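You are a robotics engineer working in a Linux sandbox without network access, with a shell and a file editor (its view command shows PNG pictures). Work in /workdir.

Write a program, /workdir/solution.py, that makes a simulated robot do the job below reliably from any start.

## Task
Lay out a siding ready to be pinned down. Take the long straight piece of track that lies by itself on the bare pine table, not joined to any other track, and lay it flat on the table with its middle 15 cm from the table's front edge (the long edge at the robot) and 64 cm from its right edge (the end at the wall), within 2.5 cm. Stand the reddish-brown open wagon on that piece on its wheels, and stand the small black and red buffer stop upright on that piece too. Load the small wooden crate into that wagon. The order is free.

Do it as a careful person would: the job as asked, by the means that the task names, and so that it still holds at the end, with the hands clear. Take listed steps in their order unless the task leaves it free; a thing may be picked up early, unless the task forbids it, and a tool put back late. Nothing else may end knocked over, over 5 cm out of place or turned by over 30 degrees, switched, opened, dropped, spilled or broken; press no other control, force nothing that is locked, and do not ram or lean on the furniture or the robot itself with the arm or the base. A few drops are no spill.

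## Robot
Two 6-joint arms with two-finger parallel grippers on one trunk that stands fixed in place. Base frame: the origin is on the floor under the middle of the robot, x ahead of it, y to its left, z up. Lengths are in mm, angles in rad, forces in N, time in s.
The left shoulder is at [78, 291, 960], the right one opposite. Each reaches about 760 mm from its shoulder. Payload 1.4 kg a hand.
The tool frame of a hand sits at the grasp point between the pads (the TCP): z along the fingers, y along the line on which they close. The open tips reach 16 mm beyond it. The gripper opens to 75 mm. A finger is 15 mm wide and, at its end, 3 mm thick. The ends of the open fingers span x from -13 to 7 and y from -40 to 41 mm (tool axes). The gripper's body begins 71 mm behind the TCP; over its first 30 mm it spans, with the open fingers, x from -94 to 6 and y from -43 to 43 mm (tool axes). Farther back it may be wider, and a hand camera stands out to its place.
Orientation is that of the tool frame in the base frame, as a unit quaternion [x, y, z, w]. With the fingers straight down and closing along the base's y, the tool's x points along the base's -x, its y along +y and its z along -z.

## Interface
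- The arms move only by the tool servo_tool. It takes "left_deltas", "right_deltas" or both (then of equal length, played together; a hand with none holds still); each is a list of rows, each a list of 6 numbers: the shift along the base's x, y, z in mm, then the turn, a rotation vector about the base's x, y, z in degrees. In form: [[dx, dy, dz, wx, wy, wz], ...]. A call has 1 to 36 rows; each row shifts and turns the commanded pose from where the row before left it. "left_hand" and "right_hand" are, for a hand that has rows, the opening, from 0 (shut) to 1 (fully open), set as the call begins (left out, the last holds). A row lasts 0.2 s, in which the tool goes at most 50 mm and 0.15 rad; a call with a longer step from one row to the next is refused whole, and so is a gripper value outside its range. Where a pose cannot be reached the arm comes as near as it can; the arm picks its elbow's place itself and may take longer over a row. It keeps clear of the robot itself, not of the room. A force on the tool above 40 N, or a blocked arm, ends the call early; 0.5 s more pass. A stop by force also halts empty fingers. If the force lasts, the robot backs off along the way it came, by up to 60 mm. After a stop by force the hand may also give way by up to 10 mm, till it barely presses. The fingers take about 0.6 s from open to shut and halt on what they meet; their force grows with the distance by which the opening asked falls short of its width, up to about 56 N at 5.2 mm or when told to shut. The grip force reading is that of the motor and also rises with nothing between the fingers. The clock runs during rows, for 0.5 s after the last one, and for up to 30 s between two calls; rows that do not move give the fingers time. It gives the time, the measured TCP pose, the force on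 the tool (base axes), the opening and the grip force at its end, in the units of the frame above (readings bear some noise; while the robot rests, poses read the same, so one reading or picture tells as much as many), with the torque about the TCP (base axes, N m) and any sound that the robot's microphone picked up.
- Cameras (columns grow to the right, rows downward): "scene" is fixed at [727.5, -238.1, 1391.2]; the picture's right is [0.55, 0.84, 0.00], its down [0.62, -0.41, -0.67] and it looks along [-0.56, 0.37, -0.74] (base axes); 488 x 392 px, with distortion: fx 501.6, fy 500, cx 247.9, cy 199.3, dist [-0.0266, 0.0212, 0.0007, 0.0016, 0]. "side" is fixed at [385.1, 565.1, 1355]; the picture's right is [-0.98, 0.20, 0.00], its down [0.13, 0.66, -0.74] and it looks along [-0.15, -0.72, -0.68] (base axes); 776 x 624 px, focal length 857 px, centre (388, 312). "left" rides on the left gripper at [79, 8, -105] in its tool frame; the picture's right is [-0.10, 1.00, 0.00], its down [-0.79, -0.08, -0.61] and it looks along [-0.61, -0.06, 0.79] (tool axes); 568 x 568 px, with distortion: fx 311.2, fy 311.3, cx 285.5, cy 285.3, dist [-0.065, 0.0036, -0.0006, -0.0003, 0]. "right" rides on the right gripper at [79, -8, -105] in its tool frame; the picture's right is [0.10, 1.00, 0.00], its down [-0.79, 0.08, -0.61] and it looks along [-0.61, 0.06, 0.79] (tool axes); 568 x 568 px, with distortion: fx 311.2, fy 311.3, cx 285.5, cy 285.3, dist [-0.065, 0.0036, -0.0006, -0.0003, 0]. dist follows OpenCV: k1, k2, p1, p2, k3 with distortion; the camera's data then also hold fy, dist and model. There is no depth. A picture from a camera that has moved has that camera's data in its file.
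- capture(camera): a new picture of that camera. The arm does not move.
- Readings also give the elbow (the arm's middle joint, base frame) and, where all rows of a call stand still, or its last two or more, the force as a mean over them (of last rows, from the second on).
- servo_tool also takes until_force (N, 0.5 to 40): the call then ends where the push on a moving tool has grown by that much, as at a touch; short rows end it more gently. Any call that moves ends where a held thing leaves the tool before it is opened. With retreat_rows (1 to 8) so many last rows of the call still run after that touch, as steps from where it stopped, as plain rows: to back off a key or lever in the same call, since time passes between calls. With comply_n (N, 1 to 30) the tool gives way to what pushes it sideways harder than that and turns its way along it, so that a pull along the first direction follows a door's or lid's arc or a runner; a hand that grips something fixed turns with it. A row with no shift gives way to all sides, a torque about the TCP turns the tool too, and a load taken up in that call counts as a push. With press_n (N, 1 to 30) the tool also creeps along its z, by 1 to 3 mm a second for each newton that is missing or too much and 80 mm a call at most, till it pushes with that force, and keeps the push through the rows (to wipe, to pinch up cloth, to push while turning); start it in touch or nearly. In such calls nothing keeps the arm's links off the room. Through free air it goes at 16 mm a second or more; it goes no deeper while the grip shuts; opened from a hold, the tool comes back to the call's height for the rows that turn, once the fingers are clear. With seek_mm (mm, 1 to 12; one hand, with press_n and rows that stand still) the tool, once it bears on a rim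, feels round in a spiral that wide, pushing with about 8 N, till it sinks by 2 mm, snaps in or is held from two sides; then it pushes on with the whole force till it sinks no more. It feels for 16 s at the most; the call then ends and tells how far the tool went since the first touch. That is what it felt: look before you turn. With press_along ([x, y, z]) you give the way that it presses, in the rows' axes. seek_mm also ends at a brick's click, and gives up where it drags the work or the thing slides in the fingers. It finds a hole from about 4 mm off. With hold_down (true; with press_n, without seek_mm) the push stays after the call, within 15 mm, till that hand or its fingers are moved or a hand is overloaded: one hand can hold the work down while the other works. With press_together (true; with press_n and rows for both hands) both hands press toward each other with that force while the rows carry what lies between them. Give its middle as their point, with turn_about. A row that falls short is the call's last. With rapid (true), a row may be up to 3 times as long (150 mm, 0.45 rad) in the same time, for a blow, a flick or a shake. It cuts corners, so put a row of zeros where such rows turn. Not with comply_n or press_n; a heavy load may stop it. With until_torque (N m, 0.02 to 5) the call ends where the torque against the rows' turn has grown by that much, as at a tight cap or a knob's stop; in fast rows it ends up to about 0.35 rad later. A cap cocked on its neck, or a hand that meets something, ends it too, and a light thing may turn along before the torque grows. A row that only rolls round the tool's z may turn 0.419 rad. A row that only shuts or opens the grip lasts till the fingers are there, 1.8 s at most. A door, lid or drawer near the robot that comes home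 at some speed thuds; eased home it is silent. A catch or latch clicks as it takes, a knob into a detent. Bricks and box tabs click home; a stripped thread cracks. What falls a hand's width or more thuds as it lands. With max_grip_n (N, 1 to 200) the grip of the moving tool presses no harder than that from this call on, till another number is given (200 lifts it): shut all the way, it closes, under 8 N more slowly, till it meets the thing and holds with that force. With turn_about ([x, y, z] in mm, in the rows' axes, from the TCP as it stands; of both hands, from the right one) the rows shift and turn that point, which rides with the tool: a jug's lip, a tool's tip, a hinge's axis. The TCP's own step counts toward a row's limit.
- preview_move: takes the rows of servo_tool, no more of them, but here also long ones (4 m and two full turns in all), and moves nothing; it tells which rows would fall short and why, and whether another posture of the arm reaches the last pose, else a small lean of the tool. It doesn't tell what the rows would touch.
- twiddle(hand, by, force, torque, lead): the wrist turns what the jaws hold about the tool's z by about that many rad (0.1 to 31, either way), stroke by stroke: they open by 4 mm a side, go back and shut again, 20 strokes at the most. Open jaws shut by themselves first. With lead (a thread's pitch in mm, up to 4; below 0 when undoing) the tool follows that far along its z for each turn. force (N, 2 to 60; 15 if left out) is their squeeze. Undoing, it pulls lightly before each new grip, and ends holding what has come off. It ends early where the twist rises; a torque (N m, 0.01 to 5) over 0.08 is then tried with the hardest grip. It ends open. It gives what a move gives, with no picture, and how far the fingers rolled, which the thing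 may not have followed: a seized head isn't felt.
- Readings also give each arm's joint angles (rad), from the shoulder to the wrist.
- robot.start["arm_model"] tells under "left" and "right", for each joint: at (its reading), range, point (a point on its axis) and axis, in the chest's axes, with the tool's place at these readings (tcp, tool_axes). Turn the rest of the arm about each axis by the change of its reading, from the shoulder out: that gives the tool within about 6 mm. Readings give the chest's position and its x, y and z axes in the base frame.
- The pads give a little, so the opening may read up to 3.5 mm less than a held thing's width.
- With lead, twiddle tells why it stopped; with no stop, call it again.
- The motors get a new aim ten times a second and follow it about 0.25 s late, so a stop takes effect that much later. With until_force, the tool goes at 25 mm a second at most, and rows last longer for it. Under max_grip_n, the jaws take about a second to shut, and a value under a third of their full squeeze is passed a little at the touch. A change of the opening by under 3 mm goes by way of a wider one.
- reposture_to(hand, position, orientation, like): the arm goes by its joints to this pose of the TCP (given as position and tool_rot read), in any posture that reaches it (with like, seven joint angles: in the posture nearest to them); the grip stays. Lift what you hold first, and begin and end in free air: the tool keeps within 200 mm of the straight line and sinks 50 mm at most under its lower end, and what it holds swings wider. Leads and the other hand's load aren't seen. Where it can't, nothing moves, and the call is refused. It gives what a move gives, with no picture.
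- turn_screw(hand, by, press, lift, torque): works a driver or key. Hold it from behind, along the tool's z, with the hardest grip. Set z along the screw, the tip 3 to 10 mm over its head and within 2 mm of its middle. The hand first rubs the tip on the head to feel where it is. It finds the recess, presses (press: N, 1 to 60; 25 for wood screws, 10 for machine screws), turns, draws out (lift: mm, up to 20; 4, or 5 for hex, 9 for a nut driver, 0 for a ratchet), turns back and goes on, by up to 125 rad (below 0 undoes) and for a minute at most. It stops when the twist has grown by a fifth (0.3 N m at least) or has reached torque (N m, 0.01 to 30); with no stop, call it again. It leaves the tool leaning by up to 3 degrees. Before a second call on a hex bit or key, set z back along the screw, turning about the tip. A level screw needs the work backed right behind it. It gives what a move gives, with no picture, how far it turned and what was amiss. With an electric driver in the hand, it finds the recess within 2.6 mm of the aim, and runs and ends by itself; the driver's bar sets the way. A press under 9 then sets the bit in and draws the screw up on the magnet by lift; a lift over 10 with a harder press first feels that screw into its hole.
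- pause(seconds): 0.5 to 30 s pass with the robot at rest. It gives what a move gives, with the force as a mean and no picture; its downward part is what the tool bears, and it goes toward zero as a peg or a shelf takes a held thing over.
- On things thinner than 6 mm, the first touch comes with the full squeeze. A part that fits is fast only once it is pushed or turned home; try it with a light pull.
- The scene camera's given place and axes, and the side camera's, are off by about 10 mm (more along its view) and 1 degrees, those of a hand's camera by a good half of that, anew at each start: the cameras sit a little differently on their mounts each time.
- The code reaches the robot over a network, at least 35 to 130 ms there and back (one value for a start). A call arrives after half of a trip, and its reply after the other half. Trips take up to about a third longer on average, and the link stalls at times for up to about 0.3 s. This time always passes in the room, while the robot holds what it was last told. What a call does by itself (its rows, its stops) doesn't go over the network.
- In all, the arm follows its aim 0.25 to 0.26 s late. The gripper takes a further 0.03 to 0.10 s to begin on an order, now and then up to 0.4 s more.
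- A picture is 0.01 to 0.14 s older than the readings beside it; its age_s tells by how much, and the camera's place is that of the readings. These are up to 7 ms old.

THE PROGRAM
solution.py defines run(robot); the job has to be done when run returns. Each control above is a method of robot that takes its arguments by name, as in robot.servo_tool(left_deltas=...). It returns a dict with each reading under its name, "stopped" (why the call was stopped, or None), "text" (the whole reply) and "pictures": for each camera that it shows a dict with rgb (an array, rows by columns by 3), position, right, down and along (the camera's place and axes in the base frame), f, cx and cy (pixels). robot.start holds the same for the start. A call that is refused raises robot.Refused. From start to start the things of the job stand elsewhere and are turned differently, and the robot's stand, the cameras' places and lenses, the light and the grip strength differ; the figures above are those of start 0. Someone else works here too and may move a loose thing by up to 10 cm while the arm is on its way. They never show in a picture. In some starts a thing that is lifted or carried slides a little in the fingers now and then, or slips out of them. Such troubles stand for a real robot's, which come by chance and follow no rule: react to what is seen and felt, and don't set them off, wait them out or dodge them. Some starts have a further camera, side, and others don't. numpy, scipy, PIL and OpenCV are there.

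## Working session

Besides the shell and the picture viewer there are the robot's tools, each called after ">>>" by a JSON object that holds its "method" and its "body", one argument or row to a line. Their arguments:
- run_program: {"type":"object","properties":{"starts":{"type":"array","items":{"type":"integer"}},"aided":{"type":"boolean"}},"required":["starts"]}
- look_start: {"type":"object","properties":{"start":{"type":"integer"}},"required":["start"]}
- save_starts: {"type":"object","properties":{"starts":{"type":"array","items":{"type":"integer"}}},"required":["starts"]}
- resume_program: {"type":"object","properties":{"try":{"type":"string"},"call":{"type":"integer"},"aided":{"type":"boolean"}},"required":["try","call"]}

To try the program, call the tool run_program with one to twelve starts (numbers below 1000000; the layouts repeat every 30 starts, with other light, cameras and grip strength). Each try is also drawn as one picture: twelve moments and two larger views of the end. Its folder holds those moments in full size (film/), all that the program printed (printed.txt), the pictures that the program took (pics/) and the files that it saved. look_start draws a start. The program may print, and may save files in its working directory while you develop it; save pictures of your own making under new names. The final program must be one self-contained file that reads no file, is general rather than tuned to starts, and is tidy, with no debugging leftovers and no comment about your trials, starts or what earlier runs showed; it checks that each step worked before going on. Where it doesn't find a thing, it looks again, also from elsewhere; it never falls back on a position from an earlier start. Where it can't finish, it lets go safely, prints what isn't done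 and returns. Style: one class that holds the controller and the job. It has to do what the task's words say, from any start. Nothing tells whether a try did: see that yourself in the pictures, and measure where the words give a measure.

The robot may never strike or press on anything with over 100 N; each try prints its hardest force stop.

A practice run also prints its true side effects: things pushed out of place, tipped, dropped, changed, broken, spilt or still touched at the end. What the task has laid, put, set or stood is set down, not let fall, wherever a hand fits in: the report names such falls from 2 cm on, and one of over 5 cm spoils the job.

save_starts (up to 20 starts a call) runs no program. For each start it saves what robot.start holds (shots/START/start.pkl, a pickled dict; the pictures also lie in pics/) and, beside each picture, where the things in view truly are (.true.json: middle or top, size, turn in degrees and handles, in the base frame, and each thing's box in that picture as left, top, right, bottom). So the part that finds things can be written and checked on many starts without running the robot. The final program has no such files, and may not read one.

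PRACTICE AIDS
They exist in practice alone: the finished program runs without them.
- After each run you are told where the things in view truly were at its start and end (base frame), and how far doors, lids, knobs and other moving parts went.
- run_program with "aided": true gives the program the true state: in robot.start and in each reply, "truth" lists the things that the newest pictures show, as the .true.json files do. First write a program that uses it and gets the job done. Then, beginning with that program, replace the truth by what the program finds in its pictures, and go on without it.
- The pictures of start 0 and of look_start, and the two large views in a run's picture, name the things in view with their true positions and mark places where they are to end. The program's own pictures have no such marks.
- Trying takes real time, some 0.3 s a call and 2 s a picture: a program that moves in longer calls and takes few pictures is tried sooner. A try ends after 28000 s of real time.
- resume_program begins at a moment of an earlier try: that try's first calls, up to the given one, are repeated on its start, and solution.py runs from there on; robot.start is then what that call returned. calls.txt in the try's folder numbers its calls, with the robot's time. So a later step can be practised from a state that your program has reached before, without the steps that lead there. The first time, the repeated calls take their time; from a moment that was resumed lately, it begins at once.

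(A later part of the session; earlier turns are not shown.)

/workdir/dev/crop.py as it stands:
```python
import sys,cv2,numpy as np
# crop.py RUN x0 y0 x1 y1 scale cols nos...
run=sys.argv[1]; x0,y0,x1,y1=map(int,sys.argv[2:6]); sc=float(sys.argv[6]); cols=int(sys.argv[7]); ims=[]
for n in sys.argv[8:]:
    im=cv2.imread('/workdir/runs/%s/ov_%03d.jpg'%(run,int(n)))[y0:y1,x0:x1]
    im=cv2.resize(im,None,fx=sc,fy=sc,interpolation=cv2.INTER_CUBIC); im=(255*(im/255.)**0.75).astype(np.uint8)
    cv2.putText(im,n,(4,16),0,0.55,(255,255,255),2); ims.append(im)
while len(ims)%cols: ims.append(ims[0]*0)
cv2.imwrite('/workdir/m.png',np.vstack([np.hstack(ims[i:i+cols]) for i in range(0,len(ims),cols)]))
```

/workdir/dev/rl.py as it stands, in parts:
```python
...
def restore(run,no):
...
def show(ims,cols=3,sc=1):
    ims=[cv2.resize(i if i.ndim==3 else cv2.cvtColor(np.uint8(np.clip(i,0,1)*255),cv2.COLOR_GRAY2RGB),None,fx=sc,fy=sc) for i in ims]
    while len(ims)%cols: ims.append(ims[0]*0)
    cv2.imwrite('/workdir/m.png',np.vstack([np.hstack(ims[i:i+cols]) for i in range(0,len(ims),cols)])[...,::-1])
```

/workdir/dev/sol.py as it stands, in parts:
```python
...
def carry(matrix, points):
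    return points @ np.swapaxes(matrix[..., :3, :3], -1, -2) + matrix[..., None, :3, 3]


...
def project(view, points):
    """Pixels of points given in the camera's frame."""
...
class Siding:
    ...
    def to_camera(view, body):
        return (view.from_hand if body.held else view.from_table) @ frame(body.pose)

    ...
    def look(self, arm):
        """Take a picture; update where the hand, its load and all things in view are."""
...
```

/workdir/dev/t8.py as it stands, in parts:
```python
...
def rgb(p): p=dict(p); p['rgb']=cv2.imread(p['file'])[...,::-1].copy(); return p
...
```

>>> {"method": "run_program", "body": {
  "starts": [0,13,14,15,16,17,18,19,20,21],
  "aided": true
}}

```text
start 0: the program ran to its end; ended at 280 s after 175 calls; force stops 0; side effects: none; picture: runs/017_start0/film.png
truly, at the start (base frame, mm): long straight track middle [339.0, 28.0, 752.0], turned -45.0 degrees; open wagon middle [420.0, 113.0, 766.0], turned 142.0 degrees; buffer stop middle [363.0, 188.0, 759.0], turned -77.0 degrees; model crate middle [463.0, -34.0, 758.0], turned 149.0 degrees; brown wagon bed top [420.0, 113.0, 767.0], turned 142.0 degrees; curved track middle [450.0, 341.0, 762.0], turned -22.0 degrees; long straight track middle [185.0, 539.0, 762.0], turned -45.0 degrees
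truly, at the end (base frame, mm): long straight track middle [422.0, 58.0, 752.0], turned -45.0 degrees; open wagon middle [424.0, 56.0, 771.0], turned 135.0 degrees; buffer stop middle [325.0, 154.0, 762.0], turned -45.0 degrees; model crate middle [425.0, 54.0, 782.0], turned 135.0 degrees; brown wagon bed top [424.0, 56.0, 772.0], turned 135.0 degrees; long straight track middle [185.0, 539.0, 762.0], turned -45.0 degrees; model locomotive middle [111.0, 613.0, 791.0], turned -45.0 degrees; curved track middle [450.0, 341.0, 762.0], turned -22.0 degrees; thin-nosed pliers middle [238.0, 730.0, 765.0], turned 17.0 degrees; pliers handle middle [236.0, 748.0, 765.0], turned to 11.0 degrees (shut 11.0, open 0.0)
truly, parts that move: speed knob turns from 0 (shut) to 270 (open) degrees: 0 at the start, 0 to 0 on the way, 0 at the end; pliers handle turns from 11 (shut) to 0 (open) degrees: 11 at the start, 11 to 11 on the way, 11 at the end; direction switch turns from -22 (shut) to 22 (open) degrees: -22 at the start, -22 to -22 on the way, -22 at the end; rear wheels turns from 0 (shut) to 360 (open) degrees: 45 at the start, 45 to 45.2 on the way, 45.2 at the end; front wheels turns from 0 (shut) to 360 (open) degrees: 45.7 at the start, 45.7 to 50.3 on the way, 50.3 at the end
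The siding is laid out.
calls 175 pics 59 clock 280.1 cpu 41

start 13: the program ran to its end; ended at 334 s after 217 calls; force stops 0; side effects: none; picture: runs/017_start13/film.png
truly, at the start (base frame, mm): long straight track middle [339.0, -42.0, 752.0], turned -45.0 degrees; open wagon middle [349.0, 43.0, 766.0], turned 80.0 degrees; buffer stop middle [294.0, 95.0, 759.0], turned -123.0 degrees; model crate middle [484.0, -8.0, 758.0], turned -62.0 degrees; brown wagon bed top [349.0, 43.0, 767.0], turned 80.0 degrees; curved track middle [450.0, 270.0, 762.0], turned -22.0 degrees; pin hammer middle [677.0, 402.0, 768.0], turned -21.0 degrees; long straight track middle [185.0, 468.0, 762.0], turned -45.0 degrees; track tester middle [718.0, -39.0, 758.0], turned -31.0 degrees
truly, at the end (base frame, mm): long straight track middle [422.0, -10.0, 752.0], turned -45.0 degrees; open wagon middle [386.0, 24.0, 771.0], turned 135.0 degrees; buffer stop middle [324.0, 88.0, 762.0], turned -45.0 degrees; model crate middle [385.0, 26.0, 782.0], turned -47.0 degrees; brown wagon bed top [386.0, 24.0, 772.0], turned 135.0 degrees; thin-nosed pliers middle [238.0, 659.0, 765.0], turned 17.0 degrees; pliers handle middle [237.0, 677.0, 765.0], turned to 11.0 degrees (shut 11.0, open 0.0); curved track middle [450.0, 270.0, 762.0], turned -22.0 degrees; curved track middle [-14.0, 736.0, 762.0], turned -67.0 degrees
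truly, parts that move: pliers handle turns from 11 (shut) to 0 (open) degrees: 11 at the start, 11 to 11 on the way, 11 at the end; speed knob turns from 0 (shut) to 270 (open) degrees: 0 at the start, 0 to 0 on the way, 0 at the end; direction switch turns from -22 (shut) to 22 (open) degrees: -22 at the start, -22 to -22 on the way, -22 at the end; rear wheels turns from 0 (shut) to 360 (open) degrees: -0.2 at the start, -0.2 to 14.4 on the way, 14.4 at the end; front wheels turns from 0 (shut) to 360 (open) degrees: 8.3 at the start, 8.3 to 29.6 on the way, 29.6 at the end
Trouble: the load has slipped out of the fingers
The siding is laid out.
calls 217 pics 70 clock 333.9 cpu 45

start 14: the program ran to its end; ended at 292 s after 171 calls; force stops 0; side effects: none; picture: runs/017_start14/film.png
truly, at the start (base frame, mm): long straight track middle [339.0, -42.0, 752.0], turned -45.0 degrees; open wagon middle [433.0, -18.0, 766.0], turned 136.0 degrees; buffer stop middle [332.0, 166.0, 759.0], turned 53.0 degrees; model crate middle [489.0, 19.0, 758.0], turned 68.0 degrees; brown wagon bed top [433.0, -18.0, 767.0], turned 136.0 degrees; curved track middle [450.0, 270.0, 762.0], turned -22.0 degrees; long straight track middle [185.0, 468.0, 762.0], turned -45.0 degrees
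truly, at the end (base frame, mm): long straight track middle [420.0, -10.0, 752.0], turned -45.0 degrees; open wagon middle [425.0, -12.0, 771.0], turned 135.0 degrees; buffer stop middle [324.0, 90.0, 763.0], turned 134.0 degrees; model crate middle [425.0, -14.0, 782.0], turned 45.0 degrees; brown wagon bed top [425.0, -12.0, 772.0], turned 135.0 degrees; long straight track middle [185.0, 468.0, 762.0], turned -45.0 degrees; thin-nosed pliers middle [238.0, 659.0, 765.0], turned 17.0 degrees; pliers handle middle [237.0, 677.0, 765.0], turned to 11.0 degrees (shut 11.0, open 0.0); curved track middle [450.0, 270.0, 762.0], turned -22.0 degrees; pin hammer middle [677.0, 402.0, 768.0], turned -21.0 degrees
truly, parts that move: pliers handle turns from 11 (shut) to 0 (open) degrees: 11 at the start, 11 to 11 on the way, 11 at the end; speed knob turns from 0 (shut) to 270 (open) degrees: 0 at the start, 0 to 0 on the way, 0 at the end; direction switch turns from -22 (shut) to 22 (open) degrees: -22 at the start, -22 to -22 on the way, -22 at the end; rear wheels turns from 0 (shut) to 360 (open) degrees: -24.9 at the start, -373.4 to -24.9 on the way, -373.4 at the end; front wheels turns from 0 (shut) to 360 (open) degrees: -26.2 at the start, -88.2 to -26.2 on the way, -88.2 at the end
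Trouble: the load has slipped out of the fingers
The siding is laid out.
calls 171 pics 55 clock 292.4 cpu 37

start 15: the program ran to its end; ended at 366 s after 237 calls; force stops 0; side effects: none; picture: runs/017_start15/film.png
truly, at the start (base frame, mm): long straight track middle [375.0, -78.0, 752.0], turned -45.0 degrees; open wagon middle [418.0, 50.0, 766.0], turned 70.0 degrees; buffer stop middle [287.0, 211.0, 759.0], turned 37.0 degrees; model crate middle [588.0, -35.0, 758.0], turned -24.0 degrees; brown wagon bed top [418.0, 50.0, 767.0], turned 70.0 degrees; curved track middle [486.0, 235.0, 762.0], turned -22.0 degrees; long straight track middle [221.0, 433.0, 762.0], turned -45.0 degrees
truly, at the end (base frame, mm): long straight track middle [465.0, -52.0, 752.0], turned -45.0 degrees; open wagon middle [426.0, -14.0, 771.0], turned 135.0 degrees; buffer stop middle [358.0, 55.0, 763.0], turned -43.0 degrees; model crate middle [588.0, -35.0, 758.0], turned -24.0 degrees; brown wagon bed top [426.0, -14.0, 772.0], turned 135.0 degrees; long straight track middle [221.0, 433.0, 762.0], turned -45.0 degrees; model locomotive middle [146.0, 507.0, 791.0], turned -45.0 degrees; thin-nosed pliers middle [273.0, 623.0, 765.0], turned 17.0 degrees; pliers handle middle [272.0, 641.0, 765.0], turned to 11.0 degrees (shut 11.0, open 0.0); curved track middle [486.0, 235.0, 762.0], turned -22.0 degrees; curved track middle [22.0, 701.0, 762.0], turned -67.0 degrees; pin packet middle [490.0, 687.0, 765.0]; pin hammer middle [712.0, 366.0, 768.0], turned -21.0 degrees
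truly, parts that move: pliers handle turns from 11 (shut) to 0 (open) degrees: 11 at the start, 11 to 11 on the way, 11 at the end; speed knob turns from 0 (shut) to 270 (open) degrees: 0 at the start, 0 to 0 on the way, 0 at the end; direction switch turns from -22 (shut) to 22 (open) degrees: -22 at the start, -22 to -22 on the way, -22 at the end; rear wheels turns from 0 (shut) to 360 (open) degrees: -1.1 at the start, -3.1 to -1.1 on the way, -3.1 at the end; front wheels turns from 0 (shut) to 360 (open) degrees: -0 at the start, -0 to -0 on the way, -0 at the end
Trouble: the crate has moved
Trouble: the crate has moved
Trouble: the crate has moved
Trouble: the crate has moved
Trouble: the crate has moved
Trouble: the crate has moved
Trouble: the crate has moved
Trouble: the crate has moved
Trouble: the crate has moved
Not done: the crate is not in its place
calls 237 pics 70 clock 365.8 cpu 53

start 16: the program ran to its end; ended at 382 s after 204 calls; force stops 0; side effects: none; picture: runs/017_start16/film.png
truly, at the start (base frame, mm): long straight track middle [339.0, -42.0, 752.0], turned -45.0 degrees; open wagon middle [447.0, -13.0, 766.0], turned 111.0 degrees; buffer stop middle [267.0, 187.0, 759.0], turned -41.0 degrees; model crate middle [534.0, 35.0, 758.0], turned 68.0 degrees; brown wagon bed top [447.0, -13.0, 767.0], turned 111.0 degrees; curved track middle [450.0, 270.0, 762.0], turned -22.0 degrees; long straight track middle [185.0, 468.0, 762.0], turned -45.0 degrees
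truly, at the end (base frame, mm): long straight track middle [417.0, -8.0, 752.0], turned -45.0 degrees; open wagon middle [421.0, -12.0, 771.0], turned 135.0 degrees; buffer stop middle [322.0, 84.0, 763.0], turned -46.0 degrees; model crate middle [418.0, -6.0, 782.0], turned -44.0 degrees; brown wagon bed top [421.0, -12.0, 772.0], turned 135.0 degrees; long straight track middle [185.0, 468.0, 762.0], turned -45.0 degrees; thin-nosed pliers middle [238.0, 659.0, 765.0], turned 17.0 degrees; pliers handle middle [237.0, 677.0, 765.0], turned to 11.0 degrees (shut 11.0, open 0.0); curved track middle [450.0, 270.0, 762.0], turned -22.0 degrees; pin hammer middle [677.0, 402.0, 768.0], turned -21.0 degrees; pin packet middle [454.0, 723.0, 765.0]
truly, parts that move: pliers handle turns from 11 (shut) to 0 (open) degrees: 11 at the start, 11 to 11 on the way, 11 at the end; speed knob turns from 0 (shut) to 270 (open) degrees: 0 at the start, 0 to 0 on the way, 0 at the end; direction switch turns from -22 (shut) to 22 (open) degrees: -22 at the start, -22 to -22 on the way, -22 at the end; front wheels turns from 0 (shut) to 360 (open) degrees: 11.4 at the start, 11.4 to 11.4 on the way, 11.4 at the end; rear wheels turns from 0 (shut) to 360 (open) degrees: 6.9 at the start, 6.9 to 6.9 on the way, 6.9 at the end; signal arm turns from 0 (shut) to 45 (open) degrees: -0 at the start, -0 to -0 on the way, -0 at the end
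Trouble: the crate is not where it was
Trouble: the crate is not where it was
Trouble: the crate is not where it was
The siding is laid out.
calls 204 pics 64 clock 381.9 cpu 43

start 17: the program ran to its end; ended at 297 s after 180 calls; force stops 0; side effects: none; picture: runs/017_start17/film.png
truly, at the start (base frame, mm): long straight track middle [339.0, -42.0, 752.0], turned -45.0 degrees; open wagon middle [403.0, 74.0, 766.0], turned -89.0 degrees; buffer stop middle [296.0, 81.0, 759.0], turned -157.0 degrees; model crate middle [527.0, 12.0, 758.0], turned -51.0 degrees; brown wagon bed top [403.0, 74.0, 767.0], turned -89.0 degrees; curved track middle [450.0, 270.0, 762.0], turned -22.0 degrees; long straight track middle [185.0, 468.0, 762.0], turned -45.0 degrees
truly, at the end (base frame, mm): long straight track middle [420.0, -5.0, 752.0], turned -44.0 degrees; open wagon middle [426.0, -10.0, 771.0], turned -45.0 degrees; buffer stop middle [325.0, 87.0, 763.0], turned 136.0 degrees; model crate middle [430.0, -14.0, 782.0], turned -45.0 degrees; brown wagon bed top [426.0, -10.0, 772.0], turned -45.0 degrees; long straight track middle [185.0, 468.0, 762.0], turned -45.0 degrees; model locomotive middle [111.0, 542.0, 791.0], turned -45.0 degrees; thin-nosed pliers middle [238.0, 659.0, 765.0], turned 17.0 degrees; curved track middle [450.0, 270.0, 762.0], turned -22.0 degrees; curved track middle [-14.0, 736.0, 762.0], turned -67.0 degrees
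truly, parts that move: speed knob turns from 0 (shut) to 270 (open) degrees: 0 at the start, 0 to 0 on the way, 0 at the end; direction switch turns from -22 (shut) to 22 (open) degrees: -22 at the start, -22 to -22 on the way, -22 at the end; rear wheels turns from 0 (shut) to 360 (open) degrees: -102.7 at the start, -110.6 to -102.7 on the way, -110.6 at the end; front wheels turns from 0 (shut) to 360 (open) degrees: 214 at the start, 214 to 222.7 on the way, 222.7 at the end
The siding is laid out.
calls 180 pics 59 clock 296.6 cpu 40

start 18: the program ran to its end; ended at 320 s after 205 calls; force stops 0; side effects: none; picture: runs/017_start18/film.png
truly, at the start (base frame, mm): long straight track middle [339.0, -42.0, 752.0], turned -45.0 degrees; open wagon middle [417.0, -1.0, 766.0], turned -49.0 degrees; buffer stop middle [257.0, 124.0, 759.0], turned -1.0 degrees; model crate middle [464.0, -92.0, 758.0], turned -46.0 degrees; brown wagon bed top [417.0, -1.0, 767.0], turned -49.0 degrees; curved track middle [451.0, 270.0, 762.0], turned -22.0 degrees
truly, at the end (base frame, mm): long straight track middle [420.0, -10.0, 752.0], turned -45.0 degrees; open wagon middle [424.0, -15.0, 771.0], turned -45.0 degrees; buffer stop middle [323.0, 86.0, 762.0], turned -44.0 degrees; model crate middle [424.0, -15.0, 782.0], turned -45.0 degrees; brown wagon bed top [424.0, -15.0, 772.0], turned -45.0 degrees; long straight track middle [185.0, 468.0, 762.0], turned -45.0 degrees; thin-nosed pliers middle [238.0, 659.0, 765.0], turned 17.0 degrees; pliers handle middle [237.0, 677.0, 765.0], turned to 11.0 degrees (shut 11.0, open 0.0); curved track middle [451.0, 270.0, 762.0], turned -22.0 degrees; pin hammer middle [677.0, 402.0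, 768.0], turned -21.0 degrees; pin packet middle [454.0, 722.0, 765.0]; curved track middle [-14.0, 736.0, 762.0], turned -67.0 degrees
truly, parts that move: pliers handle turns from 11 (shut) to 0 (open) degrees: 11 at the start, 11 to 11 on the way, 11 at the end; speed knob turns from 0 (shut) to 270 (open) degrees: 0 at the start, 0 to 0 on the way, 0 at the end; direction switch turns from -22 (shut) to 22 (open) degrees: -22 at the start, -22 to -22 on the way, -22 at the end; rear wheels turns from 0 (shut) to 360 (open) degrees: 14.4 at the start, 9.2 to 14.4 on the way, 9.2 at the end; front wheels turns from 0 (shut) to 360 (open) degrees: 0.8 at the start, -2.2 to 0.8 on the way, -2.2 at the end
The siding is laid out.
calls 205 pics 67 clock 320.3 cpu 47

start 19: the program ran to its end; ended at 269 s after 172 calls; force stops 0; side effects: none; picture: runs/017_start19/film.png
truly, at the start (base frame, mm): long straight track middle [375.0, -78.0, 752.0], turned -45.0 degrees; open wagon middle [354.0, 53.0, 766.0], turned 126.0 degrees; buffer stop middle [264.0, 136.0, 759.0], turned 86.0 degrees; model crate middle [559.0, -35.0, 758.0], turned -38.0 degrees; brown wagon bed top [354.0, 53.0, 767.0], turned 126.0 degrees; curved track middle [486.0, 235.0, 762.0], turned -22.0 degrees; long straight track middle [221.0, 433.0, 762.0], turned -45.0 degrees; model locomotive middle [146.0, 507.0, 791.0], turned -45.0 degrees
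truly, at the end (base frame, mm): long straight track middle [453.0, -43.0, 752.0], turned -45.0 degrees; open wagon middle [423.0, -14.0, 771.0], turned 135.0 degrees; buffer stop middle [359.0, 54.0, 763.0], turned 134.0 degrees; model crate middle [422.0, -14.0, 782.0], turned -45.0 degrees; brown wagon bed top [423.0, -14.0, 772.0], turned 135.0 degrees; long straight track middle [221.0, 433.0, 762.0], turned -45.0 degrees; model locomotive middle [146.0, 507.0, 791.0], turned -45.0 degrees; thin-nosed pliers middle [273.0, 623.0, 765.0], turned 17.0 degrees; curved track middle [486.0, 235.0, 762.0], turned -22.0 degrees; curved track middle [22.0, 701.0, 762.0], turned -67.0 degrees
truly, parts that move: speed knob turns from 0 (shut) to 270 (open) degrees: 0 at the start, 0 to 0 on the way, 0 at the end; direction switch turns from -22 (shut) to 22 (open) degrees: -22 at the start, -22 to -22 on the way, -22 at the end; rear wheels turns from 0 (shut) to 360 (open) degrees: 4.7 at the start, 4.7 to 4.7 on the way, 4.7 at the end
The siding is laid out.
calls 172 pics 55 clock 269.2 cpu 37

start 20: the program ran to its end; ended at 896 s after 629 calls; force stops 0; side effects: none; picture: runs/017_start20/film.png
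truly, at the start (base frame, mm): long straight track middle [339.0, -42.0, 752.0], turned -45.0 degrees; open wagon middle [390.0, 86.0, 766.0], turned 69.0 degrees; buffer stop middle [217.0, 131.0, 759.0], turned 104.0 degrees; model crate middle [472.0, -58.0, 758.0], turned -26.0 degrees; brown wagon bed top [390.0, 86.0, 767.0], turned 69.0 degrees; curved track middle [451.0, 270.0, 762.0], turned -22.0 degrees; pin hammer middle [677.0, 402.0, 768.0], turned -21.0 degrees; long straight track middle [185.0, 468.0, 762.0], turned -45.0 degrees; track tester middle [718.0, -39.0, 758.0], turned -31.0 degrees; speed knob middle [747.0, -218.0, 804.0], turned to 0.0 degrees (shut 0.0, open 270.0); power track middle [778.0, 259.0, 764.0], turned 22.0 degrees; train controller middle [764.0, -226.0, 773.0], turned -45.0 degrees
truly, at the end (base frame, mm): long straight track middle [427.0, -12.0, 752.0], turned -45.0 degrees; open wagon middle [387.0, 28.0, 771.0], turned 135.0 degrees; buffer stop middle [217.0, 131.0, 759.0], turned 104.0 degrees; model crate middle [430.0, 81.0, 758.0], turned 45.0 degrees; brown wagon bed top [387.0, 28.0, 772.0], turned 135.0 degrees; long straight track middle [185.0, 468.0, 762.0], turned -45.0 degrees; curved track middle [451.0, 270.0, 762.0], turned -22.0 degrees; pin packet middle [454.0, 722.0, 765.0]
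truly, parts that move: speed knob turns from 0 (shut) to 270 (open) degrees: 0 at the start, 0 to 0 on the way, 0 at the end; direction switch turns from -22 (shut) to 22 (open) degrees: -22 at the start, -22 to -22 on the way, -22 at the end; rear wheels turns from 0 (shut) to 360 (open) degrees: 4.6 at the start, 4.6 to 9.1 on the way, 9.1 at the end; front wheels turns from 0 (shut) to 360 (open) degrees: 11.6 at the start, 11.6 to 16.7 on the way, 16.7 at the end; pliers handle turns from 11 (shut) to 0 (open) degrees: 11 at the start, 11 to 11 on the way, 11 at the end; rear wheels turns from 0 (shut) to 360 (open) degrees: 4.6 at the start, 4.6 to 4.6 on the way, 4.6 at the end; front wheels turns from 0 (shut) to 360 (open) degrees: 11.6 at the start, 11.6 to 11.6 on the way, 11.6 at the end; front wheels turns from 0 (shut) to 360 (open) degrees: -0 at the start, -0 to -0 on the way, -0 at the end
Not done: the buffer stop is not in its place, the crate is not in its place
calls 629 pics 189 clock 895.9 cpu 114

start 21: the program ran to its end; ended at 246 s after 160 calls; force stops 0; side effects: none; picture: runs/017_start21/film.png
truly, at the start (base frame, mm): long straight track middle [375.0, -7.0, 752.0], turned -45.0 degrees; open wagon middle [425.0, 59.0, 766.0], turned -14.0 degrees; buffer stop middle [356.0, 199.0, 759.0], turned 146.0 degrees; model crate middle [593.0, 39.0, 758.0], turned 117.0 degrees; brown wagon bed top [425.0, 59.0, 767.0], turned -14.0 degrees; curved track middle [486.0, 305.0, 762.0], turned -22.0 degrees; long straight track middle [221.0, 503.0, 762.0], turned -45.0 degrees; pin hammer middle [712.0, 437.0, 768.0], turned -21.0 degrees
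truly, at the end (base frame, mm): long straight track middle [455.0, 26.0, 752.0], turned -45.0 degrees; open wagon middle [458.0, 23.0, 771.0], turned -45.0 degrees; buffer stop middle [360.0, 121.0, 762.0], turned 134.0 degrees; model crate middle [457.0, 24.0, 782.0], turned 135.0 degrees; brown wagon bed top [458.0, 23.0, 772.0], turned -45.0 degrees; long straight track middle [221.0, 503.0, 762.0], turned -45.0 degrees; model locomotive middle [146.0, 578.0, 791.0], turned -45.0 degrees; curved track middle [486.0, 305.0, 762.0], turned -22.0 degrees; curved track middle [22.0, 772.0, 762.0], turned -67.0 degrees
truly, parts that move: speed knob turns from 0 (shut) to 270 (open) degrees: 0 at the start, 0 to 0 on the way, 0 at the end; direction switch turns from -22 (shut) to 22 (open) degrees: -22 at the start, -22 to -22 on the way, -22 at the end; front wheels turns from 0 (shut) to 360 (open) degrees: 1.5 at the start, 1.5 to 230.2 on the way, 230.2 at the end; signal arm turns from 0 (shut) to 45 (open) degrees: -0 at the start, -0 to -0 on the way, -0 at the end
The siding is laid out.
calls 160 pics 52 clock 246.4 cpu 37
```

```bash
cd /workdir/runs && grep -v settle 017_start15/log.txt | cut -c1-220 | awk '$1>125 && $1<185' | tail -32; echo ======; grep -E 'TRANSFER|grasp|DONE|TROUB|chart' 017_start20/log.txt | cut -c1-170 | head -34
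```

```text
127   225s   look r tip 448.4 247.5 57.5  cr(440.7 252.6 28.0) b112b34c26 T 
127   225s grasp crate right cost 14.0 hold 0.0 0.0 14.1 39.0 0.0 90.0 gap 38.0 to wagon 0.0 0.0 17.0 0.0 0.0 90.0
131   230s   look r tip 442.1 253.2 23.5  cr(441.3 252.8 25.0) b110b28c22 T 
136   236s   look r tip 441.0 254.8 20.7  cr(440.4 252.9 23.9) b105b25c26 T 
140   239s   look r tip 440.7 255.9 12.2  p33b98b21 T 
140   239s TROUBLE the crate has moved
142   244s TRANSFER crate 
144   245s   look r tip 436.6 246.8 46.7  cr(441.4 253.6 22.5) b122b34c30 T 
144   245s grasp crate right cost 13.7 hold 0.0 0.0 14.1 39.0 0.0 90.0 gap 38.0 to wagon 0.0 0.0 17.0 0.0 0.0 90.0
150   253s   look r tip 441.4 252.7 24.3  cr(441.1 252.8 21.9) p11b111b25c27 T 
153   256s   look r tip 441.2 253.8 13.6  cr(441.3 253.1 27.9) p33b98b21c21 T 
155   258s   look r tip 440.0 253.3 13.3  p30b99b23 T 
155   258s TROUBLE the crate has moved
157   262s TRANSFER crate 
159   264s   look r tip 439.0 249.6 47.3  cr(441.1 253.2 25.8) b122b36c26 T 
159   264s grasp crate right cost 13.8 hold 0.0 0.0 14.1 39.0 0.0 90.0 gap 38.0 to wagon 0.0 0.0 17.0 0.0 0.0 90.0
164   271s   look r tip 443.1 250.4 22.9  cr(441.0 252.8 25.6) p12b103b25c31 T 
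167   274s   look r tip 442.7 252.1 13.8  p24b97b22 T 
167   274s TROUBLE the crate has moved
169   278s TRANSFER crate 
171   279s   look r tip 438.6 251.2 51.5  cr(440.2 252.1 23.2) b123b37c22 T 
171   279s grasp crate right cost 13.7 hold 0.0 0.0 14.1 39.0 0.0 90.0 gap 38.0 to wagon 0.0 0.0 17.0 0.0 0.0 90.0
175   284s   look r tip 440.9 252.9 25.1  cr(440.7 253.0 21.7) b111b26c24 T 
178   287s   look r tip 442.1 256.1 13.2  p26b97b21 T 
178   287s TROUBLE the crate has moved
180   291s TRANSFER crate 
182   292s   look r tip 439.9 252.2 55.4  cr(440.9 252.8 19.9) b120b36c21 T 
182   292s grasp crate right cost 13.6 hold 0.0 0.0 14.1 39.0 0.0 90.0 gap 38.0 to wagon 0.0 0.0 17.0 0.0 0.0 90.0
======
 10    24s chart True table -51.9 183.7 seam/board/end/right 162.7 272.5 429.9 910.7 ['tr', 'wa', 'bu', 'cr'] off -0.9 -0.2 1.2 1.6 0.6 -6.6 | 1.0 0.2 0.6 1.9 -1.9 -9.0
 23    52s chart True table -49.1 162.1 seam/board/end/right 163.5 274.3 440.6 926.2 ['tr', 'wa', 'bu', 'cr'] off -0.6 2.6 1.8 2.0 0.9 -4.0 | -1.9 0.5 1.5 2.0 -1.8 -6.2
 23    52s TRANSFER wagon aside
 25    71s grasp wagon left cost 0.9 hold 0.0 0.0 12.0 0.0 0.0 180.0 gap 53.0 to None 196.2 219.6 0.0 0.0 0.0 180.0
 50   103s DONE wagon placed False rel -59.0 152.1 0.0 0.0 0.0 -179.6 goal 286.2 150.0 T wagon rel -50.9 151.3 16.0 yaw 0 tilt 0
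 50   103s TRANSFER crate aside
 52   107s grasp crate left cost 4.2 hold 0.0 0.0 12.7 0.0 -24.0 0.0 gap 38.0 to None 346.2 219.6 0.0 0.0 0.0 0.0
 82   144s DONE crate placed False rel 91.8 149.2 0.0 0.0 0.0 1.6 goal 286.2 150.0 T crate rel 90.5 148.5 8.0 yaw -1 tilt 0
 84   147s TRANSFER track 
 87   160s grasp track right cost 0.0 hold 0.0 0.0 0.0 0.0 0.0 180.0 gap 50.0 to None 286.2 150.0 0.0 0.0 0.0 0.0
109   197s DONE track placed True rel 0.0 0.0 0.0 0.0 0.0 -0.0 goal 286.2 150.0 T track rel -0.0 0.0 2.0 yaw 0 tilt 0
109   197s TRANSFER wagon 
112   210s grasp wagon left cost 0.8 hold 0.0 0.0 12.0 0.0 0.0 180.0 gap 53.0 to track -50.0 0.0 5.2 0.0 0.0 180.0
136   239s DONE wagon placed True rel -50.3 -0.1 5.2 0.0 0.0 -179.5 goal 286.2 150.0 T wagon rel -56.6 0.0 21.0 yaw 0 tilt 0
136   239s TRANSFER crate aside
138   243s grasp crate left cost 4.9 hold 0.0 0.0 12.7 0.0 -24.0 0.0 gap 38.0 to None 256.2 219.6 0.0 0.0 0.0 0.0
164   277s DONE crate placed False rel -29.5 66.9 0.0 0.0 0.0 0.8 goal 286.2 150.0 T crate rel -35.4 66.5 8.0 yaw 0 tilt 0
164   277s TRANSFER crate aside
166   281s grasp crate left cost 1.8 hold 0.0 0.0 11.1 0.0 -8.0 0.0 gap 38.0 to None 226.2 219.6 0.0 0.0 0.0 0.0
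186   310s DONE crate placed False rel -61.0 66.3 0.0 0.0 0.0 0.4 goal 286.2 150.0 T crate rel -65.1 66.5 8.0 yaw 0 tilt 0
186   310s TRANSFER crate aside
188   314s grasp crate left cost 1.8 hold 0.0 0.0 10.3 0.0 0.0 0.0 gap 38.0 to None 196.2 219.6 0.0 0.0 0.0 0.0
209   344s DONE crate placed False rel -93.3 66.2 0.0 0.0 0.0 1.8 goal 286.2 150.0 T crate rel -94.8 66.5 8.0 yaw 0 tilt 0
209   344s TRANSFER crate aside
211   347s grasp crate left cost 0.8 hold 0.0 0.0 10.3 0.0 0.0 0.0 gap 38.0 to None 226.2 219.6 0.0 0.0 0.0 0.0
229   371s DONE crate placed False rel -61.7 66.1 0.0 0.0 0.0 1.9 goal 286.2 150.0 T crate rel -63.6 66.5 8.0 yaw 0 tilt 0
229   371s TRANSFER crate aside
231   374s grasp crate left cost 1.8 hold 0.0 0.0 10.3 0.0 0.0 0.0 gap 38.0 to None 196.2 219.6 0.0 0.0 0.0 0.0
253   404s DONE crate placed False rel -93.6 65.9 0.0 0.0 0.0 4.3 goal 286.2 150.0 T crate rel -96.2 66.5 8.0 yaw 1 tilt 0
253   404s TRANSFER crate aside
255   406s grasp crate left cost 0.8 hold 0.0 0.0 10.3 0.0 0.0 0.0 gap 38.0 to None 226.2 219.6 0.0 0.0 0.0 0.0
277   435s DONE crate placed False rel -66.8 64.3 0.0 0.0 0.0 0.6 goal 286.2 150.0 T crate rel -69.3 65.1 8.0 yaw 0 tilt 0
277   435s TRANSFER crate aside
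279   438s grasp crate left cost 1.9 hold 0.0 0.0 10.3 0.0 0.0 0.0 gap 38.0 to None 256.2 219.6 0.0 0.0 0.0 90.0
```

```bash
cd /workdir/runs && grep -v settle 017_start16/log.txt | cut -c1-220 | grep -B4 -A6 'TROUBLE' | head -50
```

```text
150   264s   look l tip 150.0 148.9 56.3  tr(304.3 149.0 0.2) bu(165.3 147.2 -1.2) f98p57b101t56b44 T 
150   264s DONE buffer stop placed True rel -139.0 -1.3 5.2 0.0 0.0 -1.5 goal 304.4 150.0 T stop rel -132.2 -2.1 13.0 yaw -1 tilt 4
150   264s TRANSFER crate 
153   274s   look r tip 358.5 259.8 62.0  b162b47 T 
153   274s TROUBLE the crate is not where it was
155   277s look_over ['crate']
158   286s   look r tip 172.1 129.2 150.9  tr(304.3 148.8 0.0) wa(308.6 148.2 180.5) bu(168.9 146.7 -1.8) f91p36b104b11t86w57b36 T 
160   289s   look r tip 337.7 132.4 167.2  tr(304.3 148.7 0.0) wa(306.6 147.8 180.1) cr(355.8 262.2 32.4) f90p39b79b51t71w99c14 T 
160   289s TRANSFER crate 
162   297s   look r tip 365.2 261.0 55.1  b152b43 T 
162   297s TROUBLE the crate is not where it was
164   300s look_over ['crate']
167   308s   look r tip 172.7 131.7 152.9  tr(304.3 148.8 0.0) wa(308.4 148.2 180.3) bu(168.9 147.0 -1.3) f90p37b102b12t87w56b37 T 
169   311s   look r tip 339.6 129.3 166.1  tr(304.3 148.6 0.1) wa(306.1 147.6 180.2) cr(354.4 262.0 31.0) f91p36b80b49t67w100c20 T 
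169   311s TRANSFER crate 
171   319s   look r tip 362.1 261.8 56.1  b154b50 T 
171   319s TROUBLE the crate is not where it was
173   321s look_over ['crate']
176   330s   look r tip 172.8 132.9 157.2  tr(304.3 148.8 0.0) wa(308.4 148.2 180.0) bu(168.9 147.1 -1.5) f91p38b101b10t88w55b36 T 
178   333s   look r tip 336.4 129.5 167.1  tr(304.3 148.6 0.1) wa(306.3 147.6 180.1) cr(355.1 263.2 23.7) f92p32b78b50t70w99c13 T 
178   333s TRANSFER crate 
180   340s   look r tip 365.8 262.5 55.7  cr(352.9 262.5 21.5) b143b35c24 T 
180   340s grasp crate right cost 12.7 hold 0.0 0.0 13.5 32.0 -0.0 90.0 gap 38.0 to wagon 0.0 0.0 17.0 0.0 0.0 90.0
```

```bash
cd /workdir/dev && python3 crop.py 017_start15 100 60 470 430 1.1 3 127 136 140 && cp ../m.png ../m2.png && python3 crop.py 017_start16 100 30 470 400 1.1 3 153 162 180 && python3 -c "
import cv2,numpy as np
cv2.imwrite('/workdir/m.png',np.vstack([cv2.imread('/workdir/m2.png'),cv2.imread('/workdir/m.png')]))"
```

```text
(no output)
```

View /workdir/m.png

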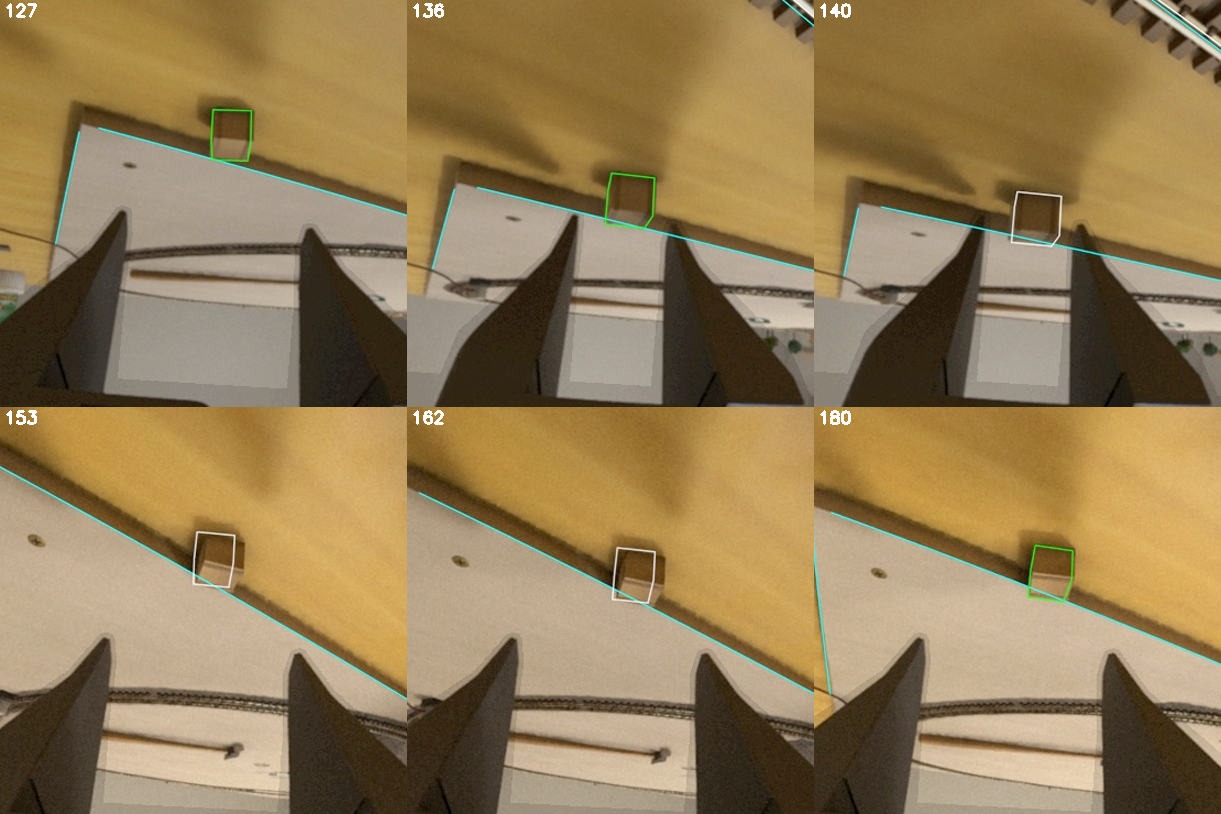

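```bash
cd /workdir/dev && cat > g.py <<'EOF'
from rl import *
ims=[]
for run,no in (('017_start15',140),('017_start16',153),('017_start15',127)):
    S,arm=restore(run,no); v=S.look(arm)
    c=project(v,carry(S.to_camera(v,S.crate),np.array([[0,0,8.]])))[0].astype(int)
    w=np.s_[c[1]-60:c[1]+60,c[0]-60:c[0]+60]
    ims+=[S.rgb[w],v.edges['grey'][w]/1.2+0.1,v.edges['tan'][w]/1.2+0.1,v.edges['red'][w]*2+0.5,v.classes['tan'][w]]
    for k in ('grey','tan','red','dark'): print(k,v.edges[k][c[1]-50:c[1]+60:7,c[0]].round(2))
show(ims,5,2)
EOF
python3 g.py; OMP_NUM_THREADS=1 python3 t12.py 017_start20 1 | tail -14; cp ../m.png ../m2.png; python3 g.py >/dev/null
```

```text
grey [-0.06 -0.06  0.04 -0.06 -0.12 -0.   -0.   -0.01 -0.05  0.47  0.54  0.7   0.7   0.7   0.69  0.69]
tan [-0.02 -0.03 -0.02 -0.06  0.25  0.26  0.24  0.21  0.14  0.27  0.29  0.17  0.18  0.17  0.18  0.16]
red [ 0.02  0.01 -0.02 -0.    0.15  0.11  0.1   0.09  0.08 -0.08 -0.1  -0.21 -0.21 -0.22 -0.21 -0.21]
dark [-0.87 -0.84 -0.87 -0.7  -0.4  -0.5  -0.55 -0.57 -0.56 -0.92 -0.9  -1.37 -1.4  -1.38 -1.35 -1.33]
grey [-0.05 -0.02 -0.03 -0.23 -0.49 -0.22 -0.16 -0.18  0.33  0.33  0.35  0.51  0.63  0.61  0.61  0.61]
tan [-0.04 -0.02  0.09 -0.02 -0.    0.16  0.2   0.26  0.3   0.24  0.26  0.2   0.2   0.16  0.18  0.2 ]
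red [ 0.   -0.    0.05  0.08  0.19  0.15  0.14  0.18 -0.01 -0.03 -0.04 -0.13 -0.17 -0.18 -0.17 -0.16]
dark [-1.06 -1.06 -0.91 -0.63 -0.37 -0.46 -0.52 -0.52 -0.71 -0.94 -0.91 -0.95 -1.05 -1.04 -1.03 -1.05]
grey [ 0.04  0.07  0.05 -0.1  -0.09 -0.12 -0.05 -0.01  0.38  0.38  0.38  0.68  0.7   0.71  0.69  0.71]
tan [ 0.05  0.02  0.08 -0.    0.33  0.23  0.29  0.35  0.28  0.34  0.33  0.24  0.26  0.26  0.25  0.27]
red [ 0.   -0.02  0.01  0.04  0.17  0.14  0.14  0.14 -0.04 -0.02 -0.02 -0.17 -0.18 -0.18 -0.18 -0.18]
dark [-1.02 -1.07 -0.92 -0.55 -0.37 -0.48 -0.52 -0.55 -0.94 -0.87 -0.78 -0.95 -1.07 -1.06 -1.07 -1.08]
start20 | 1 seam 162.7 board 272.5 end -3 ERR -3.6 -1.3 twbc | 1 seam 163.5 board 274.3 end 2 ERR 0.9 -1.1 twbc 12s
l [-31.8 -32.1   7.2  -2.4   1.   -0.5] [-14.3  45.2 285.4]
l [ 9.9 13.8 -2.1  1.3 -0.8  0.2] [106.1  55.7 267.8]
r [-5.7 -5.8  1.4 -0.1 -0.6  0.1] [339.5  59.  248.3]
r [ 0.9  5.  -0.3  0.3  0.1 -0.2] [183.2  34.9 263.8]
r [-5.6 -3.2  1.  -0.1 -0.5  0.3] [328.9  71.2 252.7]
r [-1.  -5.5  0.4 -0.1 -0.1 -0.2] [292.8 137.3 237. ]
r [ 1.   0.8 -0.9  0.2  0.2  0. ] [209.4 111.7 242.4]
r [ 9.2  8.9 -0.3 -0.2  0.9 -0.4] [ 76.7 129.6 273.6]
l [ 8.1  8.7 -4.5  0.7 -0.   0.5] [135.3 147.9 245.3]
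l [13.4 11.2  0.8  0.5 -0.2 -0.3] [ 54.8 152.6 282.7]
[-0.6  2.6  1.8  2.   0.9 -4. ] [-1.9  0.5  1.5  2.  -1.8 -6.2]
```

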